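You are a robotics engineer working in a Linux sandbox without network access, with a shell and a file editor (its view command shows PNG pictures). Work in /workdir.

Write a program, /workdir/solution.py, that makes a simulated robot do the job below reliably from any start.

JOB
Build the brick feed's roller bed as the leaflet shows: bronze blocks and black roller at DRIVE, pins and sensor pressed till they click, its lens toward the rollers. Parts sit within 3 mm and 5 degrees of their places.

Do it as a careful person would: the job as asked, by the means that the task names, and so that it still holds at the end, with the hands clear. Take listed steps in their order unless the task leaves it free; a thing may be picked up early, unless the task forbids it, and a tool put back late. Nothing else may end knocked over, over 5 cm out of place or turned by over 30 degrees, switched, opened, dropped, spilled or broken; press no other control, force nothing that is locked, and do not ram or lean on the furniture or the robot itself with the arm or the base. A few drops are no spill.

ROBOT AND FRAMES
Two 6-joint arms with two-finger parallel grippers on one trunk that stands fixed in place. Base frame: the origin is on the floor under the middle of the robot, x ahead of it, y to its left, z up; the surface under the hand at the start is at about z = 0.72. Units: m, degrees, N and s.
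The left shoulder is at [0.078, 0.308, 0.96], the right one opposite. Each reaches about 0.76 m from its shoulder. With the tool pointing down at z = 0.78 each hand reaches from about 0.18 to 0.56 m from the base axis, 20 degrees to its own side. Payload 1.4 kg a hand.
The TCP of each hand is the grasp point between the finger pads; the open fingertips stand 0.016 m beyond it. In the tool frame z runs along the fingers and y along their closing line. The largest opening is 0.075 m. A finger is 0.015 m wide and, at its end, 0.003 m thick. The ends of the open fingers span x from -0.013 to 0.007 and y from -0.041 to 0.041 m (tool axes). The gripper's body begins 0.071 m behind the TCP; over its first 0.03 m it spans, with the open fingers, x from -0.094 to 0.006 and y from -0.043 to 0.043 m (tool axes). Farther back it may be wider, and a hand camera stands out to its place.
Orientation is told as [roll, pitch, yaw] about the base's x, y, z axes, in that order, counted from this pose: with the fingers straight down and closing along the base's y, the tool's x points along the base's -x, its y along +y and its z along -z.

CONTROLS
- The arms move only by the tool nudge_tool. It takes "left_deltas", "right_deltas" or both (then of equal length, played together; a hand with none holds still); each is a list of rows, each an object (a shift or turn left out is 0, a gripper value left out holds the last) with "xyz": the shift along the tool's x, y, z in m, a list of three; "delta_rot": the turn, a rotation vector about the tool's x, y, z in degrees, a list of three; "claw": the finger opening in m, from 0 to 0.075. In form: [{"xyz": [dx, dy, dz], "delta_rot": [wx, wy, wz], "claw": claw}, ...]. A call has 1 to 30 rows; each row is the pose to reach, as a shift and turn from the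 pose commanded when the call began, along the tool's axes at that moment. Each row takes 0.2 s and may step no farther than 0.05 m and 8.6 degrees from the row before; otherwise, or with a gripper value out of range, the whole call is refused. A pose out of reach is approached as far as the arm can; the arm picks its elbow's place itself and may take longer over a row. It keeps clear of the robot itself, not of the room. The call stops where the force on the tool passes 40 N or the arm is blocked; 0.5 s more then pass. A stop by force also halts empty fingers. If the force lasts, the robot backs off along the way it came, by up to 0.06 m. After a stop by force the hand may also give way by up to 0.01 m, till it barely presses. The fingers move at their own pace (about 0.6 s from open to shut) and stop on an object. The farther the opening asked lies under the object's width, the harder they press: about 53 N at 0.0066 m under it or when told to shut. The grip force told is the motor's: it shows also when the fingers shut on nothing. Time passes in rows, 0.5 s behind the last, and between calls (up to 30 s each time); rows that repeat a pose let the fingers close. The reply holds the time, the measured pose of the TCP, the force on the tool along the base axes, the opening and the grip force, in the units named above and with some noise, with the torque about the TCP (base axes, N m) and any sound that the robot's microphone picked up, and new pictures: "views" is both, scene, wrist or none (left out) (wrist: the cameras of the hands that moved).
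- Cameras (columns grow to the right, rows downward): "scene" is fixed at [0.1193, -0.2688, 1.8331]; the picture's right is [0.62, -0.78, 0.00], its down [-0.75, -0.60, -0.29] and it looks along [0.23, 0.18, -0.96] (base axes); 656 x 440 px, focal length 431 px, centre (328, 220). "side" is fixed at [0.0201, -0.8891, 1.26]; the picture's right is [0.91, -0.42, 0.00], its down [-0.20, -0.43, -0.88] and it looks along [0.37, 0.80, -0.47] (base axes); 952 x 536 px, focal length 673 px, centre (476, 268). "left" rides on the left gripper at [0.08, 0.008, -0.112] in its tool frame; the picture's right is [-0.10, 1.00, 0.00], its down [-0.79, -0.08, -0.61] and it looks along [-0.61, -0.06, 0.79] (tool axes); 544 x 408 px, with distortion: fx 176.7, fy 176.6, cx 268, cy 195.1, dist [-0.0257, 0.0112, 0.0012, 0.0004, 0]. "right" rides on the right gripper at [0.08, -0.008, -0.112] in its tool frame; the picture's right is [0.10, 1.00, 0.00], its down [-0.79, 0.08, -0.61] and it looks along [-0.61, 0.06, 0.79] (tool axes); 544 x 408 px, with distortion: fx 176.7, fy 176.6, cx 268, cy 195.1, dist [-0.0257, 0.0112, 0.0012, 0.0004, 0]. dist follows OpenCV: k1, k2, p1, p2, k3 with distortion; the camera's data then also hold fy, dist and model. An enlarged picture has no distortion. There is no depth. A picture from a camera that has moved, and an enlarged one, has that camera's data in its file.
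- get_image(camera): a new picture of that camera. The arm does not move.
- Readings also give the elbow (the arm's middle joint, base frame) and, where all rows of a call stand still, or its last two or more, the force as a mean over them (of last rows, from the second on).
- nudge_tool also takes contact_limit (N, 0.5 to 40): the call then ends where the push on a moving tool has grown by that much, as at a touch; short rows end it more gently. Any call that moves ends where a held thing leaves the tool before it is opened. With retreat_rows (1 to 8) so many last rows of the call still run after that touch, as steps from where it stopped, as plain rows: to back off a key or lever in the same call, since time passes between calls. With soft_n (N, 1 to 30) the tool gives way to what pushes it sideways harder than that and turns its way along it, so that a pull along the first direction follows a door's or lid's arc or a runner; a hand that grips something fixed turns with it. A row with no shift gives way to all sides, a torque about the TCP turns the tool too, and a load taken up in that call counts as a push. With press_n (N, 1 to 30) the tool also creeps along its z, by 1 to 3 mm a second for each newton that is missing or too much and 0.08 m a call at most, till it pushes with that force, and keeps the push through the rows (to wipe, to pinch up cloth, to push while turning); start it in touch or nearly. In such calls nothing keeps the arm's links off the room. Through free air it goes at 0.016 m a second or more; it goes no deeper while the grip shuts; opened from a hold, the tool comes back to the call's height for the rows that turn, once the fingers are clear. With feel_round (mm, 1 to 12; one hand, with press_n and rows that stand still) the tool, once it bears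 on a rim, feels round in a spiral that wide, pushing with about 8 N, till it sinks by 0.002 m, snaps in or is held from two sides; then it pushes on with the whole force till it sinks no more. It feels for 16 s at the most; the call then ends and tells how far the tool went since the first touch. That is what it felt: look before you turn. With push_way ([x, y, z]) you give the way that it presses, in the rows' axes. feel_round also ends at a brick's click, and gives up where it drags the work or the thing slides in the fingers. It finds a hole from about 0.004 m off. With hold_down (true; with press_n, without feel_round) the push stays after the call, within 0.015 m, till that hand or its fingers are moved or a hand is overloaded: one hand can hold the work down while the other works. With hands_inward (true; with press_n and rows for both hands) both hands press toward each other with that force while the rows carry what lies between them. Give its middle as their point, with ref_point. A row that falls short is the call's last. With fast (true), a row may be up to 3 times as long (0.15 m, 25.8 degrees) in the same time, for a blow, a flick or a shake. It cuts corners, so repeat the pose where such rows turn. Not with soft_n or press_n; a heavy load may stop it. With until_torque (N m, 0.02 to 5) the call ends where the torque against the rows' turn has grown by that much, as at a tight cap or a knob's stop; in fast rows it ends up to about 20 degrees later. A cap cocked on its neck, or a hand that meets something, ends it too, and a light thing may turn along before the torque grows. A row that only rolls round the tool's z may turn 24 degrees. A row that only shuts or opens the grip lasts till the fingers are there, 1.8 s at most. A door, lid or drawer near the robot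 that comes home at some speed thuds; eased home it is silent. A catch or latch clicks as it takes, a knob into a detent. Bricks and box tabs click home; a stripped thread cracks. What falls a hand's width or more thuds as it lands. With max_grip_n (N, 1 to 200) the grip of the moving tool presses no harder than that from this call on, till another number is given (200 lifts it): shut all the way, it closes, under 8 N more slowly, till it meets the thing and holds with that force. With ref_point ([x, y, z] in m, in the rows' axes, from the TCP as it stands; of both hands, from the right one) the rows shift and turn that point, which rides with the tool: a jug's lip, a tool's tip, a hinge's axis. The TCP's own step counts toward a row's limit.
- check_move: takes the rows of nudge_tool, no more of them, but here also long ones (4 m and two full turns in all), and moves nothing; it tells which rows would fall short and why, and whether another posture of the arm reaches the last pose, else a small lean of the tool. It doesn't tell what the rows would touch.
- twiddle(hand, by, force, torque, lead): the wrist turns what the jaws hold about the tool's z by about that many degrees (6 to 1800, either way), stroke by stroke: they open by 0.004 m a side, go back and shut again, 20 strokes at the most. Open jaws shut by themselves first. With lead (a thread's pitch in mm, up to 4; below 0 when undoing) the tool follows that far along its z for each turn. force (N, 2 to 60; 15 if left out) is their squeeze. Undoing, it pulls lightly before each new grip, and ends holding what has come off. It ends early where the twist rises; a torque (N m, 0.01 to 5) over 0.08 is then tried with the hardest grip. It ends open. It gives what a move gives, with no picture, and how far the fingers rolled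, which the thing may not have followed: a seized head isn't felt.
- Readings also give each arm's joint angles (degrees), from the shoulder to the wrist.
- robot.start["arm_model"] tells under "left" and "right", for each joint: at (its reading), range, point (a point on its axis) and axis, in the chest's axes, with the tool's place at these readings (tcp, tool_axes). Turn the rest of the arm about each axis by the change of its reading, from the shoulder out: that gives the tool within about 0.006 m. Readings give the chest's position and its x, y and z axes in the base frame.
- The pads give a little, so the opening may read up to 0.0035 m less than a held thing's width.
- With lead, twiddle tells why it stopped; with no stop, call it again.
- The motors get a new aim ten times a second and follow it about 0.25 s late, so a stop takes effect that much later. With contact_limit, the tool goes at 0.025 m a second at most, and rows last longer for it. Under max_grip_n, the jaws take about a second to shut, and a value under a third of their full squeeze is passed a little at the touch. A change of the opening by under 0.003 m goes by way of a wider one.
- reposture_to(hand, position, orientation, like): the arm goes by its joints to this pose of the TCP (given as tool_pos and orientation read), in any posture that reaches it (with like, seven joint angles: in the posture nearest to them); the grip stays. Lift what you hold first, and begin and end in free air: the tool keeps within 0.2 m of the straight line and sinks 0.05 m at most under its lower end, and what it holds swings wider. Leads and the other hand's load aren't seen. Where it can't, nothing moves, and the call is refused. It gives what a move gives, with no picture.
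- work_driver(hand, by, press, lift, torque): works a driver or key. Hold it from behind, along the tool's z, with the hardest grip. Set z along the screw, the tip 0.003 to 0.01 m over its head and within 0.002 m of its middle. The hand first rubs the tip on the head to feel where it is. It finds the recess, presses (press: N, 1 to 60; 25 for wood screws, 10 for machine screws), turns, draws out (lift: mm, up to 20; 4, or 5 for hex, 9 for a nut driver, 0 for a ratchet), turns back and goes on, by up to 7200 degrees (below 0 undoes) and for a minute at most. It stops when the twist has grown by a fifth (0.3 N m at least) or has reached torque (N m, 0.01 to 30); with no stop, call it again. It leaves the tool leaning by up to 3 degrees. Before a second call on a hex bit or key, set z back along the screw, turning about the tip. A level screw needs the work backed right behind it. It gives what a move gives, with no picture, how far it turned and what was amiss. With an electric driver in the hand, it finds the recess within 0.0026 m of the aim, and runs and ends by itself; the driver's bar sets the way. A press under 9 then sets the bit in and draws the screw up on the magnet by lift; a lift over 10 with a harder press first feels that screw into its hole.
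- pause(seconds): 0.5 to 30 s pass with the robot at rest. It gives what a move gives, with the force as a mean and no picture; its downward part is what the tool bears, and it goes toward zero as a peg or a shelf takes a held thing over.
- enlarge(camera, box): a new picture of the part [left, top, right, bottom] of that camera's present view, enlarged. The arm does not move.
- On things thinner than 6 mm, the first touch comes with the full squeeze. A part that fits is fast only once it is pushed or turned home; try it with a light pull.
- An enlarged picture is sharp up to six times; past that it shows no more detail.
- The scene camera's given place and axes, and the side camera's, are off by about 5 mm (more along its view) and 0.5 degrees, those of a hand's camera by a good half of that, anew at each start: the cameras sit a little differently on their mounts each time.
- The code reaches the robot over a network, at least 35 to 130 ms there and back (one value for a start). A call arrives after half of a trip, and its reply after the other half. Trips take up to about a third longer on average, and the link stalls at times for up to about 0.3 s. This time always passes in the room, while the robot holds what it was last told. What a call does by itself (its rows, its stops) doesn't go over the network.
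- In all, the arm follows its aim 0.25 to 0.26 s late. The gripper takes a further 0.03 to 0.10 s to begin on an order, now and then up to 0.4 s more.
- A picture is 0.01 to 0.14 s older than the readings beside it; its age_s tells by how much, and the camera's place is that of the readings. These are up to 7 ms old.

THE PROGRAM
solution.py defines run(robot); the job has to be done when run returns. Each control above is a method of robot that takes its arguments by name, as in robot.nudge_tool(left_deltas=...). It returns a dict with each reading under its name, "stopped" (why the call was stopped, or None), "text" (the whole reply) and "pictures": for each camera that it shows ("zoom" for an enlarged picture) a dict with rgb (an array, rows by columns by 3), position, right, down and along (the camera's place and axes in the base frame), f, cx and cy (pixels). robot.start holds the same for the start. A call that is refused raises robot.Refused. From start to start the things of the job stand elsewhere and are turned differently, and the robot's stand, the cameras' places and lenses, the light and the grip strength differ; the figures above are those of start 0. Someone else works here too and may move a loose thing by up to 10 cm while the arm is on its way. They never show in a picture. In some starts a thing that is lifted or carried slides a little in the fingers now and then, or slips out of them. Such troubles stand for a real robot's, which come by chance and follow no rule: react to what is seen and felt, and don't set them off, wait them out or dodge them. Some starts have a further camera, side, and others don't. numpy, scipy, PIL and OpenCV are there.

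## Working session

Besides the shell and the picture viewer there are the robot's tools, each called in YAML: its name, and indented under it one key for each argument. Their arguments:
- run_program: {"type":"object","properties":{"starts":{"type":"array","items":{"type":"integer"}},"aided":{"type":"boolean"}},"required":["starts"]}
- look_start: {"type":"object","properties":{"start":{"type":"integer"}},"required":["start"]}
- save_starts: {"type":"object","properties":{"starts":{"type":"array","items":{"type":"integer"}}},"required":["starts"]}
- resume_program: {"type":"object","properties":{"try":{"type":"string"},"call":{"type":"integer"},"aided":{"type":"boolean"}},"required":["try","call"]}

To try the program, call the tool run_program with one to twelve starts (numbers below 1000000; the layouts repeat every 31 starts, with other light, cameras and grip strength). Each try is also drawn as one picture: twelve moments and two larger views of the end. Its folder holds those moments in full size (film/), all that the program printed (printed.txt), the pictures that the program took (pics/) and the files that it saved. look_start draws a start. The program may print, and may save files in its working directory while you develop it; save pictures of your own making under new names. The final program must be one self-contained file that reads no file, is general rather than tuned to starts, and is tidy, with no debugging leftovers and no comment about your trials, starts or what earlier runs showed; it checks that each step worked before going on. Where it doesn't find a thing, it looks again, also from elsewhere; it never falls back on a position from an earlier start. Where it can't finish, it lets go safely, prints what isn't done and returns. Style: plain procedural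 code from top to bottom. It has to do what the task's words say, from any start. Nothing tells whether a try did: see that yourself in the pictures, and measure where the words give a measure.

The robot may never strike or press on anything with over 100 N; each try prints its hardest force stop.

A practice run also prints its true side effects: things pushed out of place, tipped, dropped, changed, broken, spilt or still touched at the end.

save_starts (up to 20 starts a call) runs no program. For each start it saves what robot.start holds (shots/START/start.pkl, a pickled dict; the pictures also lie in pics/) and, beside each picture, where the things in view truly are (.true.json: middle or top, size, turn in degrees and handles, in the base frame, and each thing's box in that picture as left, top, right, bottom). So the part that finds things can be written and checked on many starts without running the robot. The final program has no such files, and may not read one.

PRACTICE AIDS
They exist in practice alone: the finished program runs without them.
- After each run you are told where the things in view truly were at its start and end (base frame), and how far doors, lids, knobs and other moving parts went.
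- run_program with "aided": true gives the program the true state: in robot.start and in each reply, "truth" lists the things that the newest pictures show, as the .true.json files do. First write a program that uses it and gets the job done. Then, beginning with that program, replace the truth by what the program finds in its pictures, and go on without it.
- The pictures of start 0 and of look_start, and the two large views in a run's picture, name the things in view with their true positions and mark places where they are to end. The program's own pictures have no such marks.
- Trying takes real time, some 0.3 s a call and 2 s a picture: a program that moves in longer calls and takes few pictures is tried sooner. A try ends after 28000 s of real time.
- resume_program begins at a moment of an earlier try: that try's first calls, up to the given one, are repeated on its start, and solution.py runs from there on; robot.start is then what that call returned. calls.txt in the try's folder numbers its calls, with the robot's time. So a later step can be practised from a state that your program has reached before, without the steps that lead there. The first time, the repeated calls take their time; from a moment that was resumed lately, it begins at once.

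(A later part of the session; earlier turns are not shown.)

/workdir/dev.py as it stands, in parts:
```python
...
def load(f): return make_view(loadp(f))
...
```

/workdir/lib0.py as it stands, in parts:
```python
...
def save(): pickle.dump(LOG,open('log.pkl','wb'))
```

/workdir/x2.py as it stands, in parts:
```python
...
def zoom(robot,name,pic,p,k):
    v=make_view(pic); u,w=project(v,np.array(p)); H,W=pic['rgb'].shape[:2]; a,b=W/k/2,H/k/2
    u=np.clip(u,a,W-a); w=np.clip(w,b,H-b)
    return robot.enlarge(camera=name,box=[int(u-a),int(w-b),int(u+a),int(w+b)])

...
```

View /workdir/x.png

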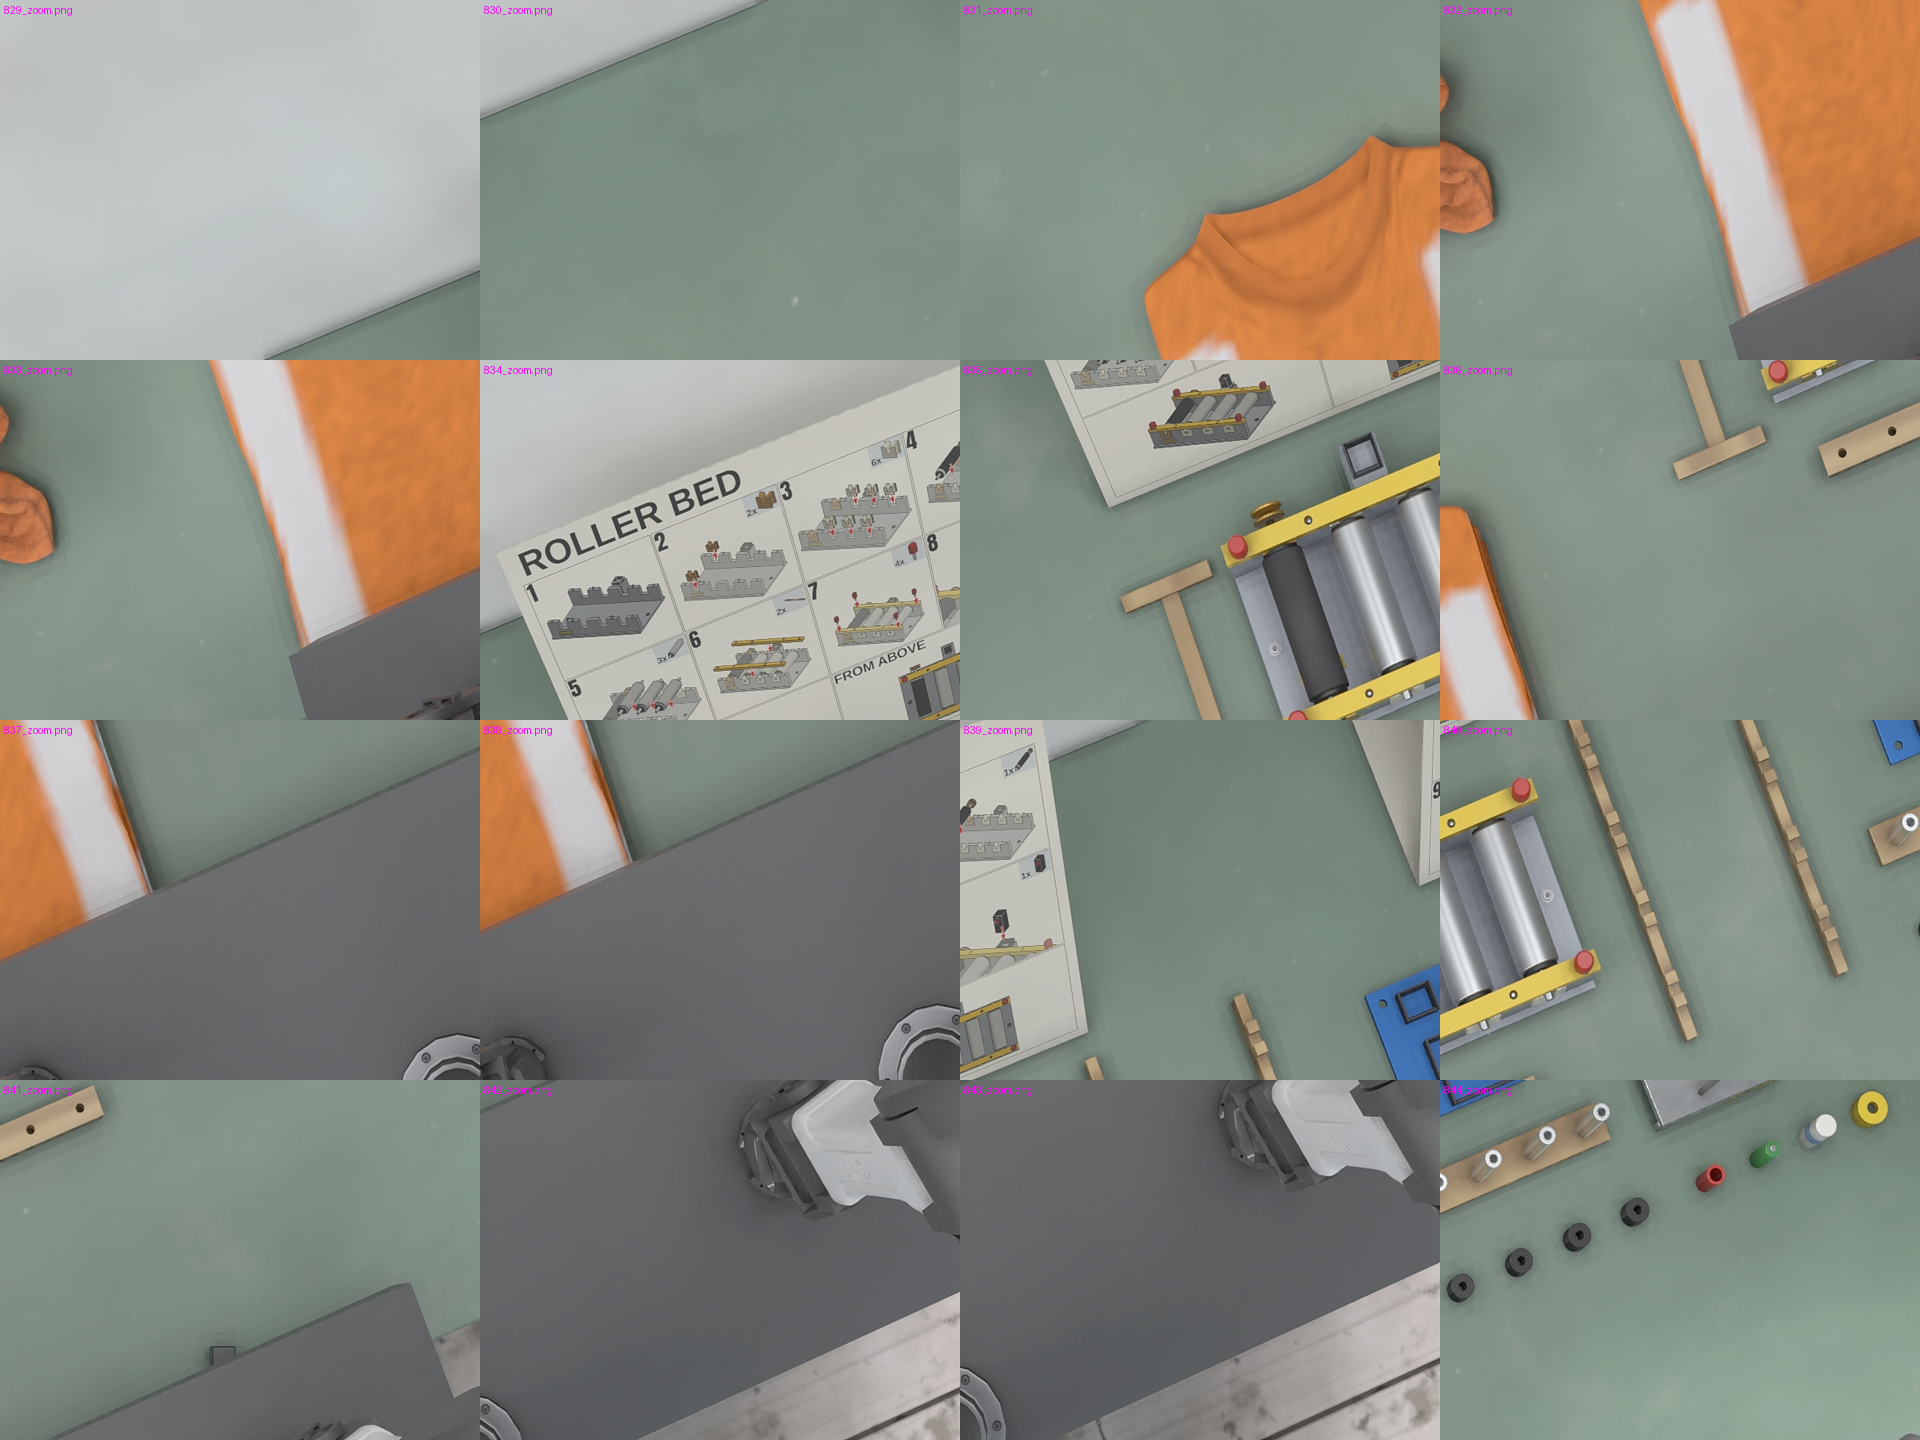

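```bash
cd /workdir; cat > solution.py <<'E'
def run(robot):
    print(robot.start["text"])
    for k in range(3):
        r = robot.enlarge(camera="right", box=[100, 50, 400, 275])
        print(r["pictures"]["zoom"]["position"], r["pictures"]["zoom"]["along"], r["text"][:200])
    for k in range(2):
        r = robot.pause(seconds=0.5)
        print([l for l in r["text"].split("\n") if l.startswith(("time", "right"))])
E
sed -n 690,700p runs/028_start20/calls.txt
```

```text
690 1338.2 s nudge_tool
691 1338.3 s enlarge
692 1346.1 s nudge_tool
693 1348.4 s nudge_tool
694 1348.5 s enlarge
695 1352.7 s nudge_tool
696 1352.8 s enlarge
697 1354.3 s enlarge
698 1356.0 s enlarge
699 1361.3 s nudge_tool
700 1362.9 s nudge_tool
```

resume_program:
  try: "028_start20"
  call: 695

```text
start 20: the program ran to its end; ended at 1355 s after 5 calls; force stops 0; side effects: rb eye is still touched; picture: runs/029_start20/film.png
truly, at the start (base frame, m): bronze bearing block middle [0.4, 0.085, 0.733], turned -2.0 degrees; bronze bearing block middle [0.288, 0.089, 0.733], turned -102.0 degrees; nylon bearing block middle [0.343, 0.098, 0.733], turned -76.0 degrees; nylon bearing block middle [0.471, 0.1, 0.733], turned 88.0 degrees; nylon bearing block middle [0.536, 0.124, 0.733], turned -62.0 degrees; nylon bearing block middle [0.54, 0.055, 0.733], turned 80.0 degrees; nylon bearing block middle [0.66, 0.068, 0.733], turned 45.0 degrees; nylon bearing block middle [0.583, 0.076, 0.733], turned -93.0 degrees; drive roller middle [0.41, -0.481, 0.74], turned 180.0 degrees; steel roller middle [0.477, -0.475, 0.74], turned 180.0 degrees; steel roller middle [0.543, -0.475, 0.74], turned 180.0 degrees; steel roller middle [0.61, -0.475, 0.74], turned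 180.0 degrees; keeper bar middle [0.51, 0.005, 0.733], turned 0.0 degrees; keeper bar middle [0.514, -0.047, 0.733], turned 1.0 degrees; lock pin middle [0.32, -0.044, 0.728], turned 13.0 degrees; lock pin middle [0.347, -0.122, 0.728], turned 102.0 degrees
truly, at the end (base frame, m): bronze bearing block middle [0.59, -0.12, 0.763], turned -90.0 degrees; bronze bearing block middle [0.45, -0.12, 0.763], turned -90.0 degrees; nylon bearing block middle [0.45, -0.18, 0.763], turned -90.0 degrees; nylon bearing block middle [0.45, -0.24, 0.763], turned 90.0 degrees; nylon bearing block middle [0.45, -0.3, 0.763], turned -90.0 degrees; nylon bearing block middle [0.59, -0.18, 0.763], turned 90.0 degrees; nylon bearing block middle [0.59, -0.3, 0.763], turned 90.0 degrees; nylon bearing block middle [0.59, -0.24, 0.763], turned -90.0 degrees; drive roller middle [0.527, -0.12, 0.767], turned -90.0 degrees; steel roller middle [0.52, -0.179, 0.767], turned -90.0 degrees; steel roller middle [0.52, -0.24, 0.767], turned -90.0 degrees; steel roller middle [0.52, -0.3, 0.767], turned -90.0 degrees; keeper bar middle [0.589, -0.21, 0.781], turned 90.0 degrees; keeper bar middle [0.45, -0.211, 0.781], turned 90.0 degrees; lock pin middle [0.59, -0.332, 0.785], turned 149.0 degrees; lock pin middle [0.45, -0.332, 0.785], turned 18.0 degrees
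time: 1352.7
left_tool_pos: [0.1023, 0.5446, 0.9918]
left_orientation: [-0.1, -0.3, 79.9]
left_force: [1.1, 0.2, 0.2]
left_ft_torque: [0.0, -0.05, 0.04]
left_width: 0.0381
left_grip_force: 0.0
left_joint angles: [-80.2, 4.1, 0.0, 97.6, 78.0, 89.9, -0.3]
left_elbow: [0.0667, 0.3402, 1.2238]
right_tool_pos: [0.6124, -0.2153, 0.8005]
right_orientation: [0.0, -17.6, -2.7]
right_force: [3.6, -0.2, -0.5]
right_ft_torque: [0.01, 0.06, -0.02]
right_width: 0.0194
right_grip_force: 33.9
right_joint angles: [8.9, 77.7, 0.0, 19.9, 65.1, 93.5, 11.0]
right_elbow: [0.3352, -0.2588, 1.0164]
right joints allow a turn about the tool's z of: [110.0, -130.0]
chest position: [0.0, 0.0, 0.96]
chest axes: [[1.0, 0.0, 0.0], [0.0, 1.0, 0.0], [0.0, 0.0, 1.0]]
[ 0.5032 -0.2178  0.8827] [ 0.8267  0.0225 -0.5622] 1.78 times; it has an f, cx and cy of its own
[ 0.5037 -0.2177  0.8823] [ 0.8287  0.0226 -0.5592] 1.78 times; it has an f, cx and cy of its own
[ 0.5036 -0.2177  0.8822] [ 0.8282  0.0225 -0.5599] 1.78 times; it has an f, cx and cy of its own
['time: 1354.1', 'right_tool_pos: [0.6254, -0.2134, 0.8085]', 'right_orientation: [0.7, -20.9, -2.9]', 'right_force: [4.1, 0.2, 0.5]', 'right_mean force: [2.9, 0.61, -0.73]', 'right_ft_torque: [0.03, -0.01, -0.02]', 'right_width: 0.0194', 'right_grip_force: 34.5', 'right_joint angles: [8.9, 77.3, 0.0, 19.4, 62.7, 93.5, 11.0]', 'right_elbow: [0.3342, -0.2566, 1.0164]']
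['time: 1355.2', 'right_tool_pos: [0.6304, -0.2126, 0.8132]', 'right_orientation: [1.0, -22.2, -3.0]', 'right_force: [4.2, 0.9, 0.6]', 'right_mean force: [3.17, 0.79, 1.22]', 'right_ft_torque: [0.04, 0.01, 0.02]', 'right_width: 0.0194', 'right_grip_force: 34.2', 'right_joint angles: [8.9, 76.9, 0.0, 19.5, 61.7, 93.5, 11.0]', 'right_elbow: [0.3362, -0.2572, 1.018]']
```

```bash
cd /workdir; ls runs/029_start20/pics | tail -8; cat runs/029_start20/calls.txt | tail -7; python - <<'E'
from PIL import Image
import glob
fs=sorted(glob.glob('runs/029_start20/pics/*zoom.png'))[-3:]
im=Image.new('RGB',(544*3,408))
for k,f in enumerate(fs): im.paste(Image.open(f).convert('RGB'),(544*k,0))
im.save('x.png')
E
cat runs/0{17,18,19,22,25}_start*/log.txt | grep -E " (PUT|TAKE) " | sed 's/.* \(PUT\|TAKE\) .*q \[/\1 /; s/\]//' | awk '{b=int($4/5)*5; if(b>60)b=60; n[$1" "b]++} END{for(k in n) print k,n[k]}' | sort -k1,1 -k2,2n | tr '\n' ';'
```

```text
750_zoom.json
750_zoom.png
751_zoom.json
751_zoom.png
752_zoom.json
752_zoom.png
694 1348.5 s enlarge
695 1352.7 s nudge_tool
696 1352.8 s enlarge
697 1352.9 s enlarge
698 1353.0 s enlarge
699 1354.1 s pause
700 1355.2 s pause
PUT 25 4;PUT 30 12;PUT 35 23;PUT 40 33;PUT 45 39;PUT 50 40;PUT 55 42;PUT 60 590;TAKE 20 6;TAKE 25 2;TAKE 30 12;TAKE 35 13;TAKE 40 14;TAKE 45 18;TAKE 50 26;TAKE 55 28;TAKE 60 827;
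```

View /workdir/x.png

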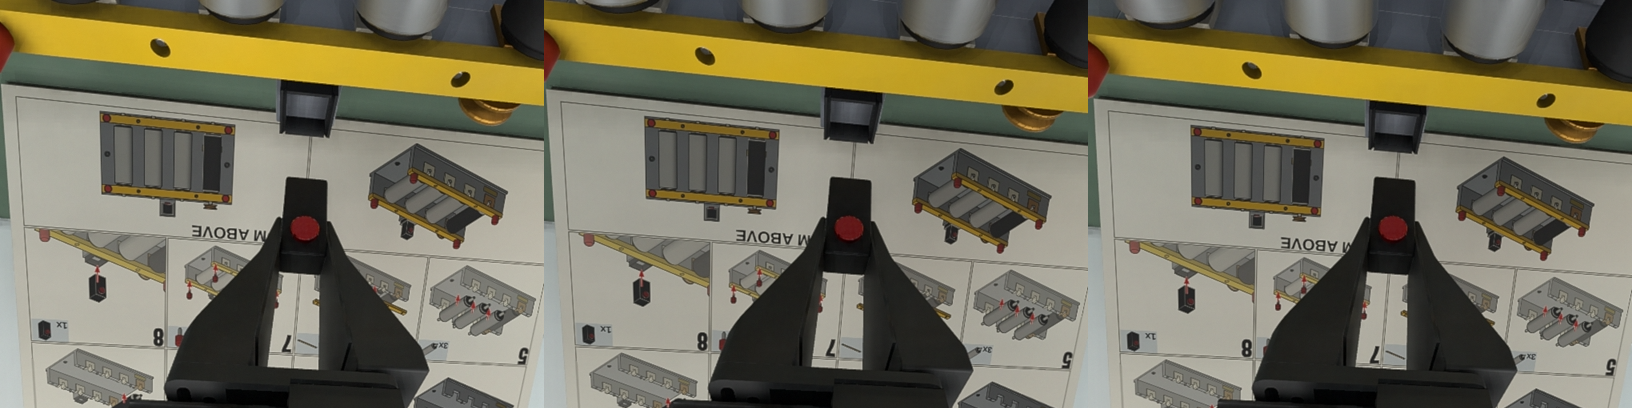

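```bash
cd /workdir; python - <<'E'
import json,glob
out=[]
for f in sorted(glob.glob('runs/028_start20/pics/*zoom.json'),key=lambda p:int(p.split('/')[-1].split('_')[0])):
    i=int(f.split('/')[-1].split('_')[0]); j=json.load(open(f))
    if i>845 and j['position'][2]<1.5: out.append(i)
print(out)
E
grep -h -E " (PUT|TAKE) " runs/0{18,19,22,25}_start*/log.txt | awk '{s=$0; sub(/.*q \[/,"",s); split(s,a," "); if(a[3]<39) print}' | cut -c1-130 | sort -k2,2 | head -70
```

```text
[850, 852, 856, 857, 883, 885, 888, 890, 916, 917, 943, 946, 948, 950, 952, 954, 956, 961, 963, 965, 967, 969, 995, 997, 999, 1002, 1027, 1029, 1032, 1034, 1059, 1061, 1064, 1066, 1068, 1070, 1072, 1076, 1078, 1080, 1083, 1108, 1110, 1112, 1114, 1117, 1119, 1121, 1125, 1127, 1129, 1131, 1157, 1159, 1161, 1163, 1165, 1167, 1169, 1173, 1175, 1178, 1179, 1204, 1206, 1208, 1210, 1214, 1216]
1062 PUT right 1.16 [ 70.    0.   63.4   7.9  -7.9 -89.8] q [ 11.3  77.3  25.7  57.6  55.3 -77.6]
1195 PUT right 0.98 [  70.  -122.    77.5    0.     0.    80. ] q [-4.9 88.3 26.1 56.  32.  98.4]
175 PUT left 0.89 [ 70.   30.   61.8   4.7  -4.7 -89.9] q [ 26.8  78.7  29.8  34.2  45.  -50.9]
178 PUT left 0.93 [70.  30.  61.8 -4.7 -4.7 89.9] q [ 35.2  79.5  29.6  27.6 117.7  22.1]
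190 PUT left 0.72 [70.  30.  61.8 -4.7 -4.7 89.9] q [ 34.8  75.8  36.   23.9 116.1  23.8]
209 PUT left 0.99 [ 70.  -30.   61.8  -4.7  -4.7  89.9] q [ 36.8  74.7  33.1  38.4 113.   24.5]
232 PUT left 0.73 [ 70.  -90.   61.8  -4.7  -4.7  89.9] q [ 44.3  74.7  36.9  24.6 123.1  34.1]
236 PUT left 0.84 [70.  30.  61.8 -4.7 -4.7 89.9] q [ 35.1  75.6  37.9  21.4 116.6  23.1]
238 PUT left 0.78 [ 70.  -90.   61.8  -4.7  -4.7  89.9] q [ 45.6  74.8  35.9  24.1 126.5  32.1]
245 PUT left 0.64 [ 70.   30.   61.8   4.7  -4.7 -89.9] q [ 27.4  75.1  37.   29.2  45.6 -48.2]
257 PUT left 0.87 [ 70.   30.   61.8   4.7  -4.7 -89.9] q [ 27.7  75.9  35.6  29.2  45.8 -47.7]
414 PUT left 0.62 [ 70.   0.  62.  -0.  -0. -90.] q [ 21.   73.9  38.3  39.1  42.2 -56.5]
437 PUT left 0.85 [70.  -0.  63.4 -7.9 -7.9 89.8] q [ 26.7  68.9  36.7  53.8  78.8 -63.5]
442 PUT right 0.58 [ 70.    0.   62.7   3.9  -3.9 -89.9] q [  8.1  68.6  37.6  68.4  71.3 -83. ]
479 PUT right 0.49 [  70.  -122.    77.5    0.     0.    80. ] q [-5.9 81.9 34.6 53.3 34.5 96.6]
488 PUT right 0.71 [70.  0. 62.  0.  0. 90.] q [  8.5  74.6  34.8  61.5  40.  -72.4]
500 PUT right 0.68 [  70.  -122.    77.5    0.     0.    80. ] q [-5.7 82.2 33.6 53.9 34.6 97.1]
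528 PUT right 0.74 [  70.  -122.    78.2   -3.5    4.2   79.9] q [-5.4 80.8 32.3 56.  39.5 97.9]
557 PUT left 0.88 [70.  30.  61.8 -4.7 -4.7 89.9] q [ 35.2  77.9  32.2  26.1 117.4  21.8]
558 PUT left 1.16 [ 70.    0.   64.1  11.8 -11.8 -89.4] q [ 29.3  70.9  35.4  48.3  74.2 -61.9]
564 PUT right 0.76 [  70.  -122.    77.5    0.     0.    80. ] q [ -15.8   76.3   38.4   74.6   18.2 -104.1]
645 PUT right 0.47 [102.   0.  71.   0.   0. 180.] q [ 30.9  73.2  33.   39.  109.1  27.9]
70 PUT left 0.52 [ 70.   90.   61.8   4.7  -4.7 -89.9] q [12.8 72.1 38.  60.8 70.6 98.3]
882 PUT right 1.51 [ 70.    0.   64.8 -15.7 -15.7  89. ] q [ 20.7  70.9  37.8  44.1  72.  -69.3]
1050 TAKE left inf lean 0.57 cant 0.17 open 35.00 q [  67.9   83.7   21.    73.2   89.5 -113. ]
167 TAKE right 1.96 lean 50.45 cant 0.28 open 46.40 q [ 32.1  81.9  34.1  17.   62.6 -24.3]
186 TAKE right 0.86 lean 50.25 cant 0.31 open 46.40 q [ 40.2  80.8  36.4  24.  123.8  32.2]
196 TAKE right 1.96 lean 50.42 cant 0.23 open 46.40 q [ 32.2  81.8  34.3  16.8  62.7 -24.2]
199 TAKE right 2.02 lean 50.62 cant 0.17 open 46.40 q [ 32.1  82.9  31.9  18.1  62.3 -24.3]
249 TAKE left 4.59 lean 56.54 cant -11.90 open 42.00 q [ 1.4 84.2 36.   3.  82.2  7.8]
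253 TAKE left 3.42 lean 58.46 cant 22.55 open 55.40 q [ 12.7  85.6  34.6   0.1  81.1 -32.1]
258 TAKE right 3.49 lean 50.34 cant 0.19 open 48.90 q [ 25.8  84.2  31.   16.6 102.7   9.1]
269 TAKE left 3.52 lean 58.43 cant 22.48 open 55.40 q [ 12.5  86.8  32.1   1.7  80.8 -32. ]
282 TAKE left 3.12 lean 55.72 cant 0.22 open 46.40 q [10.9 84.2 34.9  3.  83.6 -0.9]
291 TAKE left 3.59 lean 55.48 cant -0.08 open 52.40 q [26.3 85.9 31.3  7.6 87.8  1. ]
297 TAKE left 3.11 lean 55.55 cant 0.30 open 46.40 q [11.  83.9 35.2  3.2 83.5 -1. ]
315 TAKE left 5.14 lean 55.43 cant 0.29 open 34.90 q [18.2 88.7 26.  14.6 89.2 -5.2]
317 TAKE left 4.73 lean 58.48 cant 22.49 open 55.40 q [  5.9  87.2  30.7   0.9  75.9 -39.6]
329 TAKE left 4.61 lean 56.52 cant -12.00 open 42.00 q [ 1.3 84.7 34.7  4.  82.1  7.8]
354 TAKE left 4.25 lean 58.33 cant 22.40 open 43.90 q [ 19.3  85.6  35.6   5.2  88.  -32.1]
429 TAKE right 2.11 lean 29.49 cant 0.56 open 28.50 q [ 48.   76.   35.2  43.1 111.4  43.4]
437 TAKE left 3.56 lean 55.58 cant 0.16 open 46.40 q [ 9.7 86.4 29.4  5.1 99.9  2.7]
450 TAKE right 0.94 lean 34.81 cant 0.34 open 25.90 q [ 40.7  75.9  38.8  35.8 111.7  29.1]
455 TAKE right 2.61 lean 44.56 cant 1.03 open 25.90 q [ 52.2  78.   38.3  32.9 121.6  44.7]
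473 TAKE left 4.24 lean 55.58 cant 0.29 open 46.40 q [  9.7  85.7  30.8   4.4 100.    2.6]
496 TAKE right 0.77 lean 34.50 cant 0.74 open 28.50 q [ 40.8  75.7  38.9  36.2 111.3  29.7]
520 TAKE right 5.91 lean 8.99 cant -0.60 open 18.00 q [ 49.4  77.5  32.9  63.3  85.  -37.2]
523 TAKE right 2.06 lean 24.53 cant 1.60 open 28.50 q [ 47.6  74.6  37.4  47.9 106.6  38. ]
624 TAKE left inf lean 0.65 cant 0.23 open 35.00 q [  73.7   84.2   21.    76.8   88.  -113. ]
635 TAKE left inf lean 0.52 cant 0.01 open 35.00 q [  67.1   84.4   21.    75.3   87.4 -113. ]
697 TAKE left 1.45 lean 46.01 cant -0.12 open 32.40 q [ 26.1  81.3  35.3  17.3 107.1  20.6]
724 TAKE left inf lean 0.46 cant 0.35 open 35.00 q [  64.8   84.7   21.    79.1   89.4 -113. ]
771 TAKE left inf lean 0.27 cant 0.10 open 35.00 q [  67.2   84.5   21.    74.9   87.4 -113. ]
889 TAKE left inf lean 1.04 cant 0.02 open 35.00 q [  73.8   84.2   21.    77.3   87.8 -113. ]
```

```bash
cd /workdir && cp old/final28.py solution.py && wc solution.py && ls && ls src old && diff -r src old/src28 && echo same
```

```text
  2086  14757 109955 solution.py
__pycache__
a.txt
b.sh
b.txt
dev.py
dims2.py
drops.py
ed.py
err1.py
err2.py
ex1.py
ex_rake.py
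f1.py
f2.py
f3.py
f4.py
f5.py
final.py
fit2.py
fitdims.py
frameP.pkl
fs.py
fs2.py
fs3.py
gm.py
gp.py
ids.py
j1.py
j2.py
j3.py
j4.py
j5.py
j6.py
kin.py
lib0.py
mc.py
mc.txt
mc_nylon_block.png
mc_pin.png
mc_sensor.png
mem.py
mk.py
mont.py
old
pics
pm.py
q1.py
q2.py
q3.py
q4.py
q5.py
q6.py
q7.py
q8.py
r1.py
rk.py
rs.py
runs
s1.py
shots
solution.py
src
start0
t.py
t2.py
t3.py
tt.sh
x.png
x.py
x0.py
x1.py
x2.py
x3.py
x4.py
x5.py
old:
final28.py
fing.py
j1.py
src14
src15
src16
src18
src19
src22
src25
src26
src28
t1.py
tri.py

src:
arm.py
geo.py
head.py
hooks.py
job.py
motion.py
plan.py
room.py
scene.py
see.py
survey.py
things.py
same
```

```bash
cd /workdir && wc -l src/* && cat src/arm.py && cat src/plan.py
```

```text
    56 src/arm.py
   140 src/geo.py
     9 src/head.py
    65 src/hooks.py
   528 src/job.py
   257 src/motion.py
   293 src/plan.py
    79 src/room.py
   160 src/scene.py
   203 src/see.py
   280 src/survey.py
   107 src/things.py
  2177 total


# ------------------------------------------------------------------ the arms' geometry (joint angles in degrees)

SIDE = {"left": 1, "right": -1}
DOWN = np.diag([-1.0, 1.0, -1.0])
LOWEST = np.array([-100, -60, 14, -86, 8, -114])
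HIGHEST = np.array([100, 110, 165, 86, 172, 114])
UPPER_ARM, FOREARM = 0.264, np.hypot(0.245, 0.06)


def chain(hand, q):
    """The tool's pose, the Jacobian per degree and the weight's torque on each joint."""
    s = SIDE[hand]
    points = np.c_[[0.06, 0.08, 0.08, 0.325, 0.325, 0.325], np.full(6, 0.3 * s), [0.92, 0.96, 1.224, 1.284, 1.21, 1.17]]
    axes = np.array([-s * EZ, EY, EY, EY, s * EX, s * EZ])
    T = np.eye(4)
    for k, angle in enumerate(q - np.array([0, 0, 90, 90, 90, 0])):
        step = pose(points[k]) @ turn(axes[k], angle) @ pose(-points[k])
        points[k], axes[k], T = carry(T, points[k]), T[:3, :3] @ axes[k], T @ step
    T = T @ pose((0.281, 0.3 * s, 1.0437), DOWN)
    masses = [(1, points[1:3].mean(0), 1.2), (2, points[2:4].mean(0), 1.0), (3, points[4], 0.45), (5, carry(T, (-0.04, 0, -0.1)), 0.9)]
    weight = [sum(np.cross(c - points[j], -9.8 * m * EZ) @ axes[j] for k, c, m in masses if k >= j) for j in range(6)]
    return T, np.vstack([np.cross(axes, T[:3, 3] - points).T, axes.T]) * DEG, np.array(weight)


def joints_for(hand, T):
    """The joint angles for one or many tool poses, and how much longer the arm could stretch."""
    s = SIDE[hand]
    x, z = T[..., :3, 0], T[..., :3, 2]
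    w = T[..., :3, 3] - 0.1663 * z - 0.044 * x - (0.06, 0.3 * s, 0.96)
    swing = np.arctan2(w[..., 1], w[..., 0])
    out = np.stack([np.cos(swing), np.sin(swing), 0 * swing], -1)
    aside = np.arcsin(np.clip(np.cross(out, z)[..., 2], -1, 1))
    pitch = np.arctan2((z * out).sum(-1), z[..., 2]) % (2 * np.pi)
    r, h = (w * out).sum(-1) - 0.02 - 0.074 * np.sin(pitch), w[..., 2] - 0.074 * np.cos(pitch)
    span = np.hypot(r, h)
    bend = np.arccos(np.clip((span ** 2 - UPPER_ARM ** 2 - FOREARM ** 2) / (2 * UPPER_ARM * FOREARM), -1, 1))
    shoulder = np.arctan2(r, h) - np.arctan2(FOREARM * np.sin(bend), UPPER_ARM + FOREARM * np.cos(bend))
    elbow = bend + np.arctan2(0.06, 0.245)
    x0 = np.cos(pitch)[..., None] * out - np.sin(pitch)[..., None] * EZ
    roll = np.arctan2((x * np.cross(z, x0)).sum(-1), (x * x0).sum(-1))
    q = np.stack([-s * swing, shoulder, elbow, pitch - shoulder - elbow, np.pi / 2 + s * aside, -s * roll], -1)
    return q / DEG, UPPER_ARM + FOREARM - span


def read_pose(reading, hand):
    return pose(reading[hand + "_tool_pos"], Rotation.from_euler("xyz", reading[hand + "_orientation"], degrees=True).as_matrix() @ DOWN)


def read_joints(reading, hand):
    """The joint readings, with their rounding evened out by the finer reading of the tool's place."""
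    q = np.delete(reading[hand + "_joint angles"], 2)
    T, J, _ = chain(hand, q)
    J = J[:3] / MM
    return q + J.T @ np.linalg.solve(J @ J.T + 4 * np.eye(3), (reading[hand + "_tool_pos"] - T[:3, 3]) / MM)


# ------------------------------------------------------------------ planning grasps

ANGLE_STEP = 5
TIGHT = np.array([np.inf, 4.0, 1.6, 0.6, 0.25, 0.08, 0.0])
TILTS = {"block": 20, "sensor": 10, "pin": 20, "roller": 0, "bar": 0}
STROKE_WEIGHTS = np.array([1.0, 3.0, 1.0])
GRASPS = {}


def grasps_of(name):
    """Tool poses in the frame of a kind of part, each row turning round one closing axis, with their widths and costs."""
    if name not in GRASPS:
        rows = []
        for axis, width, spots in HOLDS[family(name)]:
            points, z = hand_points("left", width + 4), EX if axis is EZ else EZ
            for y, (spot, depth, cost) in itertools.product((axis, -axis), spots):
                for angle in range(0, 360, ANGLE_STEP):
                    T = pose(np.array(spot) * MM, np.c_[np.cross(y, z), y, z]) @ turn(EY, angle) @ shift(z=depth - 16)
                    rows.append((T, width, cost if depth_in(KINDS[name]["shape"], carry(T, points)).min() > MM else np.inf))
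        GRASPS[name] = [np.array(column) for column in zip(*rows)]
    return GRASPS[name]


def tool_costs(hand, tools, widths, maps):
    """How awkward each tool pose is for an arm, and how many of the margins it keeps with the fingers that far apart."""
    model = ARMS[hand]["model"]
    costs, kept = np.full(len(tools), np.inf), np.zeros(len(tools), int)
    index = np.flatnonzero((tools[:, 2, 2] < -0.35) & (np.abs(tools[:, 2, 1]) < (0.65 if np.any(widths) else 1)))
    q, spare = joints_for(hand, pose(-model[15:] * MM) @ tools[index])
    edge, spare = np.minimum(q - model[:6] - LOWEST, HIGHEST - q + model[:6]).min(1), spare / MM - ARMS[hand]["reserve"]
    fine = (edge > 0.5) & (spare > 0)
    index, edge, spare = index[fine], edge[fine], spare[fine]
    costs[index] = (0.3 * np.clip(1 - edge / 12, 0, 1) + 0.4 * np.clip(1 - spare / 12, 0, 1) + 0.3 * np.clip(1 - spare / 60, 0, 1)
                    + 2.0 * (edge < 3) + 2.0 * (spare < 2) + 0.3 * (1 + tools[index, 2, 2]) + 1.5 * tools[index, 2, 1] ** 2)
    for T in WORLD["shunned"]:
        costs[index] += (np.linalg.norm(tools[index, :3, 3] - T[:3, 3], axis=1) < 0.02) & ((tools[index, :3, :3] * T[:3, :3]).sum((1, 2)) > 2.85)
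    widths = np.broadcast_to(widths, len(tools))
    for width in np.unique(widths[index]):
        some, points = index[widths[index] == width], hand_points(hand, width)
        some = some[headroom(maps[..., :1], tools[some], points[::17])[:, 0] > 0]
        kept[some] = (headroom(maps, tools[some], points) > 0).sum(1)
    return costs + TIGHT[kept], kept


def grasp_costs(name, poses, maps, wanted=True, wider=0):
    """For each pose of a part, each hand and each grasp: what it costs to have the hand there."""
    grasps, widths, own = grasps_of(name)
    index = np.flatnonzero(np.isfinite(own) & wanted)
    poses, openings = np.array(poses), np.zeros((len(poses), 1)) + wider + widths[index] + 6
    costs = np.full((len(poses), 2, len(grasps)), np.inf, np.float32)
    for first in range(0, len(poses), 60):
        some = slice(first, first + 60)
        tools = (poses[some, None] @ grasps[index]).reshape(-1, 4, 4)
        for k, hand in enumerate(SIDE):
            costs[some, k, index] = tool_costs(hand, tools, openings[some].ravel(), maps)[0].reshape(openings[some].shape)
    return costs


def alike(name, T):
    """The poses in which a part looks the same as at T."""
    turns = {"block": [turn(EZ, a) for a in (0, 180)], "sensor": [UPRIGHT], "pin": [turn(EZ, a) for a in range(0, 360, 10)],
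             "bar": [turn(EZ, a) @ turn(EX, b) for a in (0, 180) for b in (0, 180)],
             "roller": [turn(EZ, a) @ turn(EX, b) for a in (0, 180)[:1 + (name == "steel roller")] for b in range(0, 360, 10)]}
    return [T @ step for step in turns[family(name)]]


def nearest_alike(name, T, to):
    return max(alike(name, T), key=lambda other: (other[:3, :3] * to[:3, :3]).sum())


def release_poses(name, place):
    """The poses, with their costs, from which a part can be let into its place. Blocks and rollers go in leaning toward the robot."""
    rise, tilts = {"block": (18, (6,)), "roller": (3, (5,)), "pin": (3, (0, 5, -5, 10, -10)), "bar": (1, (0, 5, 10, 15, 20, 25))}.get(family(name), (0, (0,)))
    along = -WORLD["frame"]["T"][:3, 1] * np.sign(WORLD["frame"]["T"][0, 0])
    return [(raised(turned(T, T[:3, 1] if name == "pin" else along, tilt), rise + 0.14 * abs(tilt)), abs(tilt) / 25)
            for T in alike(name, place) for tilt in tilts]


def free_spots(maps, radius):
    """A spread of spots on the bench with room for a thing of that radius."""
    room = cv2.distanceTransform(((maps[::2, ::2, 0] <= 10) & ~WORLD["unseen"]).astype(np.uint8), cv2.DIST_L2, 3) * 2
    spots = np.stack(np.meshgrid(np.arange(0.24, 0.58, 0.01), np.arange(-0.42, 0.42, 0.01)), -1).reshape(-1, 2)
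    room, chosen = np.minimum(room[tuple(cells_of(spots).T // 2)], radius + 35), []
    for k in np.argsort(np.linalg.norm(spots - (0.38, 0), axis=1) / MM / 40 - room):
        if room[k] > radius + 10 and all(np.linalg.norm(spots[k] - other) > 0.06 for other in chosen):
            chosen.append(spots[k])
    return chosen[:14]


def rests_of(name):
    """The ways in which a kind of part is put down."""
    return [ON_END] if name == "pin" else KINDS[name]["rests"][:4]


def stopovers(name, maps, rests):
    """Poses on the bench in which a part can be put down to be taken anew."""
    shape = KINDS[name]["shape"]
    poses = np.array([resting(shape, pose((*spot, BENCH)) @ turn(EZ, yaw) @ rest, BENCH)
                      for spot in free_spots(maps, min(shape["radius"] / MM, 22)) for yaw in range(0, 360, 15) for rest in rests])
    return poses[headroom(maps[..., -1:], raised(poses, 2), shape["points"][::5])[:, 0] > 0] if len(poses) else poses


def with_tilts(name, costs):
    """The costs of putting down, where a part may be let go a little tilted and right itself."""
    rows = costs.reshape(len(costs), -1, 360 // ANGLE_STEP)
    steps = range(-TILTS[family(name)] // ANGLE_STEP, TILTS[family(name)] // ANGLE_STEP + 1)
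    return functools.reduce(np.minimum, (np.roll(rows, step, 2) + abs(step) * 0.1 for step in steps)).reshape(costs.shape)


def ways_on(name, places, maps, effort):
    """What it costs to finish from each grasp; with more effort also by way of stopovers, which come with their costs."""
    goals = [goal for place in places for goal in release_poses(name, place)]
    to_go = (grasp_costs(name, [T for T, _ in goals], maps) + np.array([cost for _, cost in goals])[:, None, None]).min(0)
    poses = stopovers(name, maps, rests_of(name)[:None if effort > 1 else 1]) if effort else []
    if not len(poses):
        return to_go, [], []
    there = grasp_costs(name, poses, maps)
    putting, own = with_tilts(name, there), grasps_of(name)[2]
    for _ in range(3):
        onward = 1 + (there + to_go + own).min((1, 2))
        to_go = np.minimum(to_go, (putting + onward[:, None, None]).min(0))
    return to_go, poses, onward


def best_grasp(thing, to_go, rough, hands=SIDE, near=None):
    """The cheapest way to take a thing: (cost, hand, tool pose, width, opening). With near, it stays close to that tool pose.

    The fingers may come at a small part somewhat askew, and when rough also canted: it squares up as they shut."""
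    name, maps = thing["kind"], obstacles(thing)
    grasps, widths, own = grasps_of(name)
    boxy = family(name) in ("block", "sensor")
    yaws = range(-24 - 24 * rough, 25 + 24 * rough, 12) if boxy else (0, 15, -15, 30, -30) if name == "pin" else (0,)
    cants = [(0, 0)] + [(k, a) for k in (0, 1) for a in (12, -12, 22, -22, 32, -32) if rough and boxy]
    ways = [(turned(T @ turn(np.eye(3)[k], cant), EZ, yaw), np.hypot(yaw, cant)) for T in alike(name, thing["T"]) for yaw in yaws for k, cant in cants]
    poses, askew = (np.array(column) for column in zip(*ways))
    wider = 3 * np.round(askew / (16 if name == "pin" else 8))
    costs = grasp_costs(name, poses, maps, np.isfinite(to_go).any(0), wider[:, None]) + to_go + own + askew[:, None, None] / 20
    costs[:, [hand not in hands for hand in SIDE]] = np.inf
    if near is not None:
        agree = np.einsum("ij,pik,gkj->pg", near[:3, :3], poses[:, :3, :3], grasps[:, :3, :3], optimize=True)
        costs += np.arccos(np.clip((agree - 1) / 2, -1, 1))[:, None] / DEG / 40
    p, k, g = np.unravel_index(costs.argmin(), costs.shape)
    hand, tool, opening = list(SIDE)[k], poses[p] @ grasps[g], widths[g] + wider[p] + 6
    kept = tool_costs(hand, tool[None], opening, maps)[1][0]
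    return float(costs.min()), hand, tool, widths[g], opening + 1.3 * MARGINS[max(kept, 2) - 1]


def best_release(hand, goals, maps):
    """Of (pose, cost) goals for the held part, the cheapest one, with its whole cost."""
    arm = ARMS[hand]
    tools = np.array([T for T, _ in goals]) @ inverse(arm["grip"])
    costs = tool_costs(hand, tools, round(arm["width"]) + 7, maps)[0] + [cost for _, cost in goals]
    return int(costs.argmin()), float(costs.min())


def places_for(name):
    """Where the parts of a kind belong, the far side first."""
    slots = {"bronze block": (90,), "nylon block": (30, -30, -90)}.get(name, ())
    local = {"drive roller": [shift(0, 90, 47)], "steel roller": [shift(0, y, 47) for y in (30, -30, -90)],
             "bar": [shift(x, 0, 61) @ turn(EZ, 90) for x in (70, -70)], "sensor": [shift(102, 0, 71) @ turn(EZ, 180)],
             "pin": [shift(x, y, 74.5) for x in (70, -70) for y in (122, -122)]
             }.get(name, [shift(x, y, 43) @ turn(EZ, 90) for x in (70, -70) for y in slots])
    return [WORLD["frame"]["T"] @ T for T in local]


def open_places(name):
    return [place for place in places_for(name) if not near_any(place, of_kind(WORLD["built"], name), 20)]


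def best_stopover(hand, stops, onward, maps):
    """Of the stopovers with their costs, the cheapest one for the held part: its pose and whole cost."""
    arm = ARMS[hand]
    name, shape = arm["held"]["kind"], arm["held"]["shape"]
    axis = closing_axis(name, arm["grip"])
    endwise, along = name == "pin" and axis[2] != 0, EZ if name == "pin" else EX
    level = np.arctan2(np.cross(axis, EY) @ along, axis @ EY) / DEG
    rolls = [turn(along, level + half) for half in (0, 180)] if family(name) in ("pin", "roller") and not endwise else [np.eye(4)]
    tilts = range(0, 360, 15) if endwise else range(-TILTS[family(name)], TILTS[family(name)] + 1, ANGLE_STEP)
    turns = [(roll @ turn(axis, tilt), abs(tilt) / 50 * (not endwise)) for roll in rolls for tilt in tilts]
    ways = [(T @ step, cost + more) for T, cost in zip(stops, onward) if np.isfinite(cost) for step, more in turns]
    if not ways:
        return None, np.inf
    k, cost = best_release(hand, [(raised(resting(shape, T, BENCH), 5), cost) for T, cost in ways], maps)
    return resting(shape, ways[k][0], BENCH), cost


def closing_axis(name, grip):
    """The direction in a held part's frame along which the fingers lie flat on it."""
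    if family(name) == "roller" or name == "pin" and abs(grip[1, 2]) < 0.7:
        return unit(grip[1, :3] * ((1, 1, 0) if name == "pin" else (0, 1, 1)))
    return max((sign * axis for axis, _, _ in HOLDS[family(name)] for sign in (1, -1)), key=lambda axis: axis @ grip[1, :3])


def on_frame(thing):
    """Whether some of a loose part lies over the frame."""
    points = carry(inverse(WORLD["frame"]["T"]) @ thing["T"], thing["shape"]["points"]) / MM
    return ((np.abs(points[:, :2]) < (78, 131)).all(1) | (np.abs(points[:, :2] - (102, 0)) < 13).all(1)).any()


def best_plan(name):
    """Which part of a kind to take next and at what cost, with what it costs to finish from each grasp and the stopovers on the way."""
    first = [thing for thing in of_kind(WORLD["things"], name) if on_frame(thing)]
    places, maps, loose = open_places(name), obstacles(*first), first or of_kind(WORLD["things"], name)
    for effort, rough, fair in ((0, False, 1.7), (1, False, 4.5), (2, True, np.inf)):
        to_go, stops, onward = ways_on(name, places, maps, effort)
        cost, thing = min(((best_grasp(thing, to_go, rough)[0], thing) for thing in loose), key=lambda pair: pair[0])
        log("plan", name, effort, cost, thing["T"][:3, 3] * 1000)
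        if cost < fair:
            break
    return thing, cost, to_go, rough, stops, onward


def top_of(thing):
    return np.r_[thing["T"][:2, 3], corners_of(thing["shape"], thing["T"])[:, 2].max()]


def fingertip_poses(at, yaws, leans, rolls=(0,)):
    """Tool poses that set the lowest edge of the fingertips on the origin of a pose, and where that edge is on the tool."""
    tools = np.array([at @ turn(EZ, yaw) @ turn(EY, -lean) @ pose(axes=DOWN) @ turn(EZ, roll) for yaw, lean, roll in itertools.product(yaws, leans, rolls)])
    tips = (np.clip(-4 * tools[:, 2, :3], -1, 1) * (7, 3, 0) + 16 * EZ) * MM
    tools[:, :3, 3] -= np.einsum("nij,nj->ni", tools[:, :3, :3], tips)
    return tools, tips


def slides(thing, millimetres):
    """The shifts along which a thing is free to slide, the most useful first, each with a cost for how far from open bench it ends."""
    maps, ways = obstacles(thing, platform=0), []
    spots = np.array(free_spots(obstacles(thing), 22) + [(0.35, 0)])
    for step in (carry(turn(EZ, yaw), millimetres * MM * EX) for yaw in range(0, 360, 15)):
        if headroom(maps, np.array([raised(pose(step * k / 3) @ thing["T"], 2) for k in (1, 2, 3)]), thing["shape"]["points"])[:, 0].min() > 0:
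            ways.append((step, np.linalg.norm(spots - (thing["T"][:3, 3] + step)[:2], axis=1).min() / 0.015))
    return sorted(ways, key=lambda way: way[1])[:10]


def best_shove(thing):
    """The cheapest way to slide a thing with the shut fingertips, from behind it or else from its top:
    (cost, hand, tool pose, fingertip, shift, downward force)."""
    maps, with_it, options = obstacles(thing), obstacles(), [(np.inf, None, None, None, None, None)]
    tools, tips = fingertip_poses(np.eye(4), range(0, 360, 15), range(0, 55, 10), range(-90, 91, 45))
    points = carry(thing["T"], thing["shape"]["points"])
    middle = np.r_[carry(thing["T"], thing["shape"]["middle"])[:2], points[:, 2].min() + 6 * MM]
    for (step, left), hand in itertools.product(slides(thing, 35), SIDE):
        way = unit(step)
        in_line = points[np.linalg.norm(np.cross(points - middle, way)[:, 2:], axis=1) < 10 * MM]
        behind = ((in_line - middle) @ way).min() - 11 * MM
        for start, shifted, down in ((middle + behind * way, step + 8 * MM * way, 0), (top_of(thing), step, 2)):
            first = pose(start) @ tools
            costs = np.where(joints_for(hand, first)[1] > 25 * MM, tool_costs(hand, raised(first, down), 0, maps if down else with_it)[0], np.inf)
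            costs += tool_costs(hand, pose(shifted) @ raised(first, down), 0, maps)[0]
            options.append((costs.min() + left + down, hand, first[costs.argmin()], tips[costs.argmin()], shifted, down))
    return min(options, key=lambda option: option[0])


def rake_strokes(thing):
    """The ways to hook a sloping bar over a thing's far edge and draw it along. For each its cost and three poses of the bar:
    short of the thing, on it and at the stroke's end."""
    maps, points, strokes = obstacles(thing, platform=0), carry(thing["T"], thing["shape"]["points"]), []
    for (step, left), slope in itertools.product(slides(thing, 60), (10, 15, 20, 25, 30)):
        T = pose(thing["T"][:3, 3]) @ turn(EZ, np.arctan2(-step[1], -step[0]) / DEG) @ turn(EY, slope)
        edge = max(carry(inverse(T), points), key=lambda point: point[2] - (abs(point[1]) > 7 * MM))
        T = T @ pose(edge * (1, 0, 1)) @ shift(-120, 0, 4.9)
        poses = np.array([raised(pose(far * step) @ T, up) for far, up in ((2.2, 25), (0, 0), (1, 0))])
        over, short = (carry(P, BAR["points"]) for P in (raised(T, 16), poses[0]))
        low_enough = ((over[:, 0] > platform_edge()) | (over[:, 2] < BENCH + 0.078)).all() and short[:, 0].min() > platform_edge()
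        if low_enough and headroom(maps, poses, BAR["points"])[:, 1].min() > 0:
            strokes.append((left + 25 / slope, poses))
    return strokes


def best_stroke(hand, thing):
    """The three poses of the best stroke with the bar that a hand holds."""
    arm, maps, options = ARMS[hand], obstacles(), [(np.inf, None)]
    for cost, poses in rake_strokes(thing):
        for way in (poses @ flip for flip in alike("bar", UPRIGHT) if flip[0, 0] * arm["grip"][0, 0] < 0):
            options.append((cost + tool_costs(hand, way @ inverse(arm["grip"]), round(arm["width"]), maps)[0] @ STROKE_WEIGHTS, way))
    cost, poses = min(options, key=lambda option: option[0])
    log("stroke", cost)
    if not np.isfinite(cost):
        raise Mishap(f"a {thing['kind']} can't be raked any further")
    return poses


def best_peek(hand, thing, tool):
    """The tool pose, swung aside so that the bar in the hand does not hide a thing from the camera."""
    arm, maps, points = ARMS[hand], obstacles(), carry(thing["T"], thing["shape"]["points"][::10])
    swings = np.array([15, -15, 25, -25, 35, -35, 45, -45])
    tools = np.array([turned(tool, EZ, swing) for swing in swings])
    hiding = [hidden((T @ arm["mount"])[:3, 3], points, [(fingers_shape(arm["width"] + 8), T), (BAR, T @ arm["grip"])]).mean() for T in tools]
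    cramped = headroom(maps, tools @ arm["grip"], BAR["points"])[:, -1] < 0
    costs = tool_costs(hand, tools, round(arm["width"]), maps)[0] + np.abs(swings - 25 * np.sign(swings)) / 40
    return tools[np.argmin(costs + 5 * np.array(hiding) + 9 * cramped)]
```

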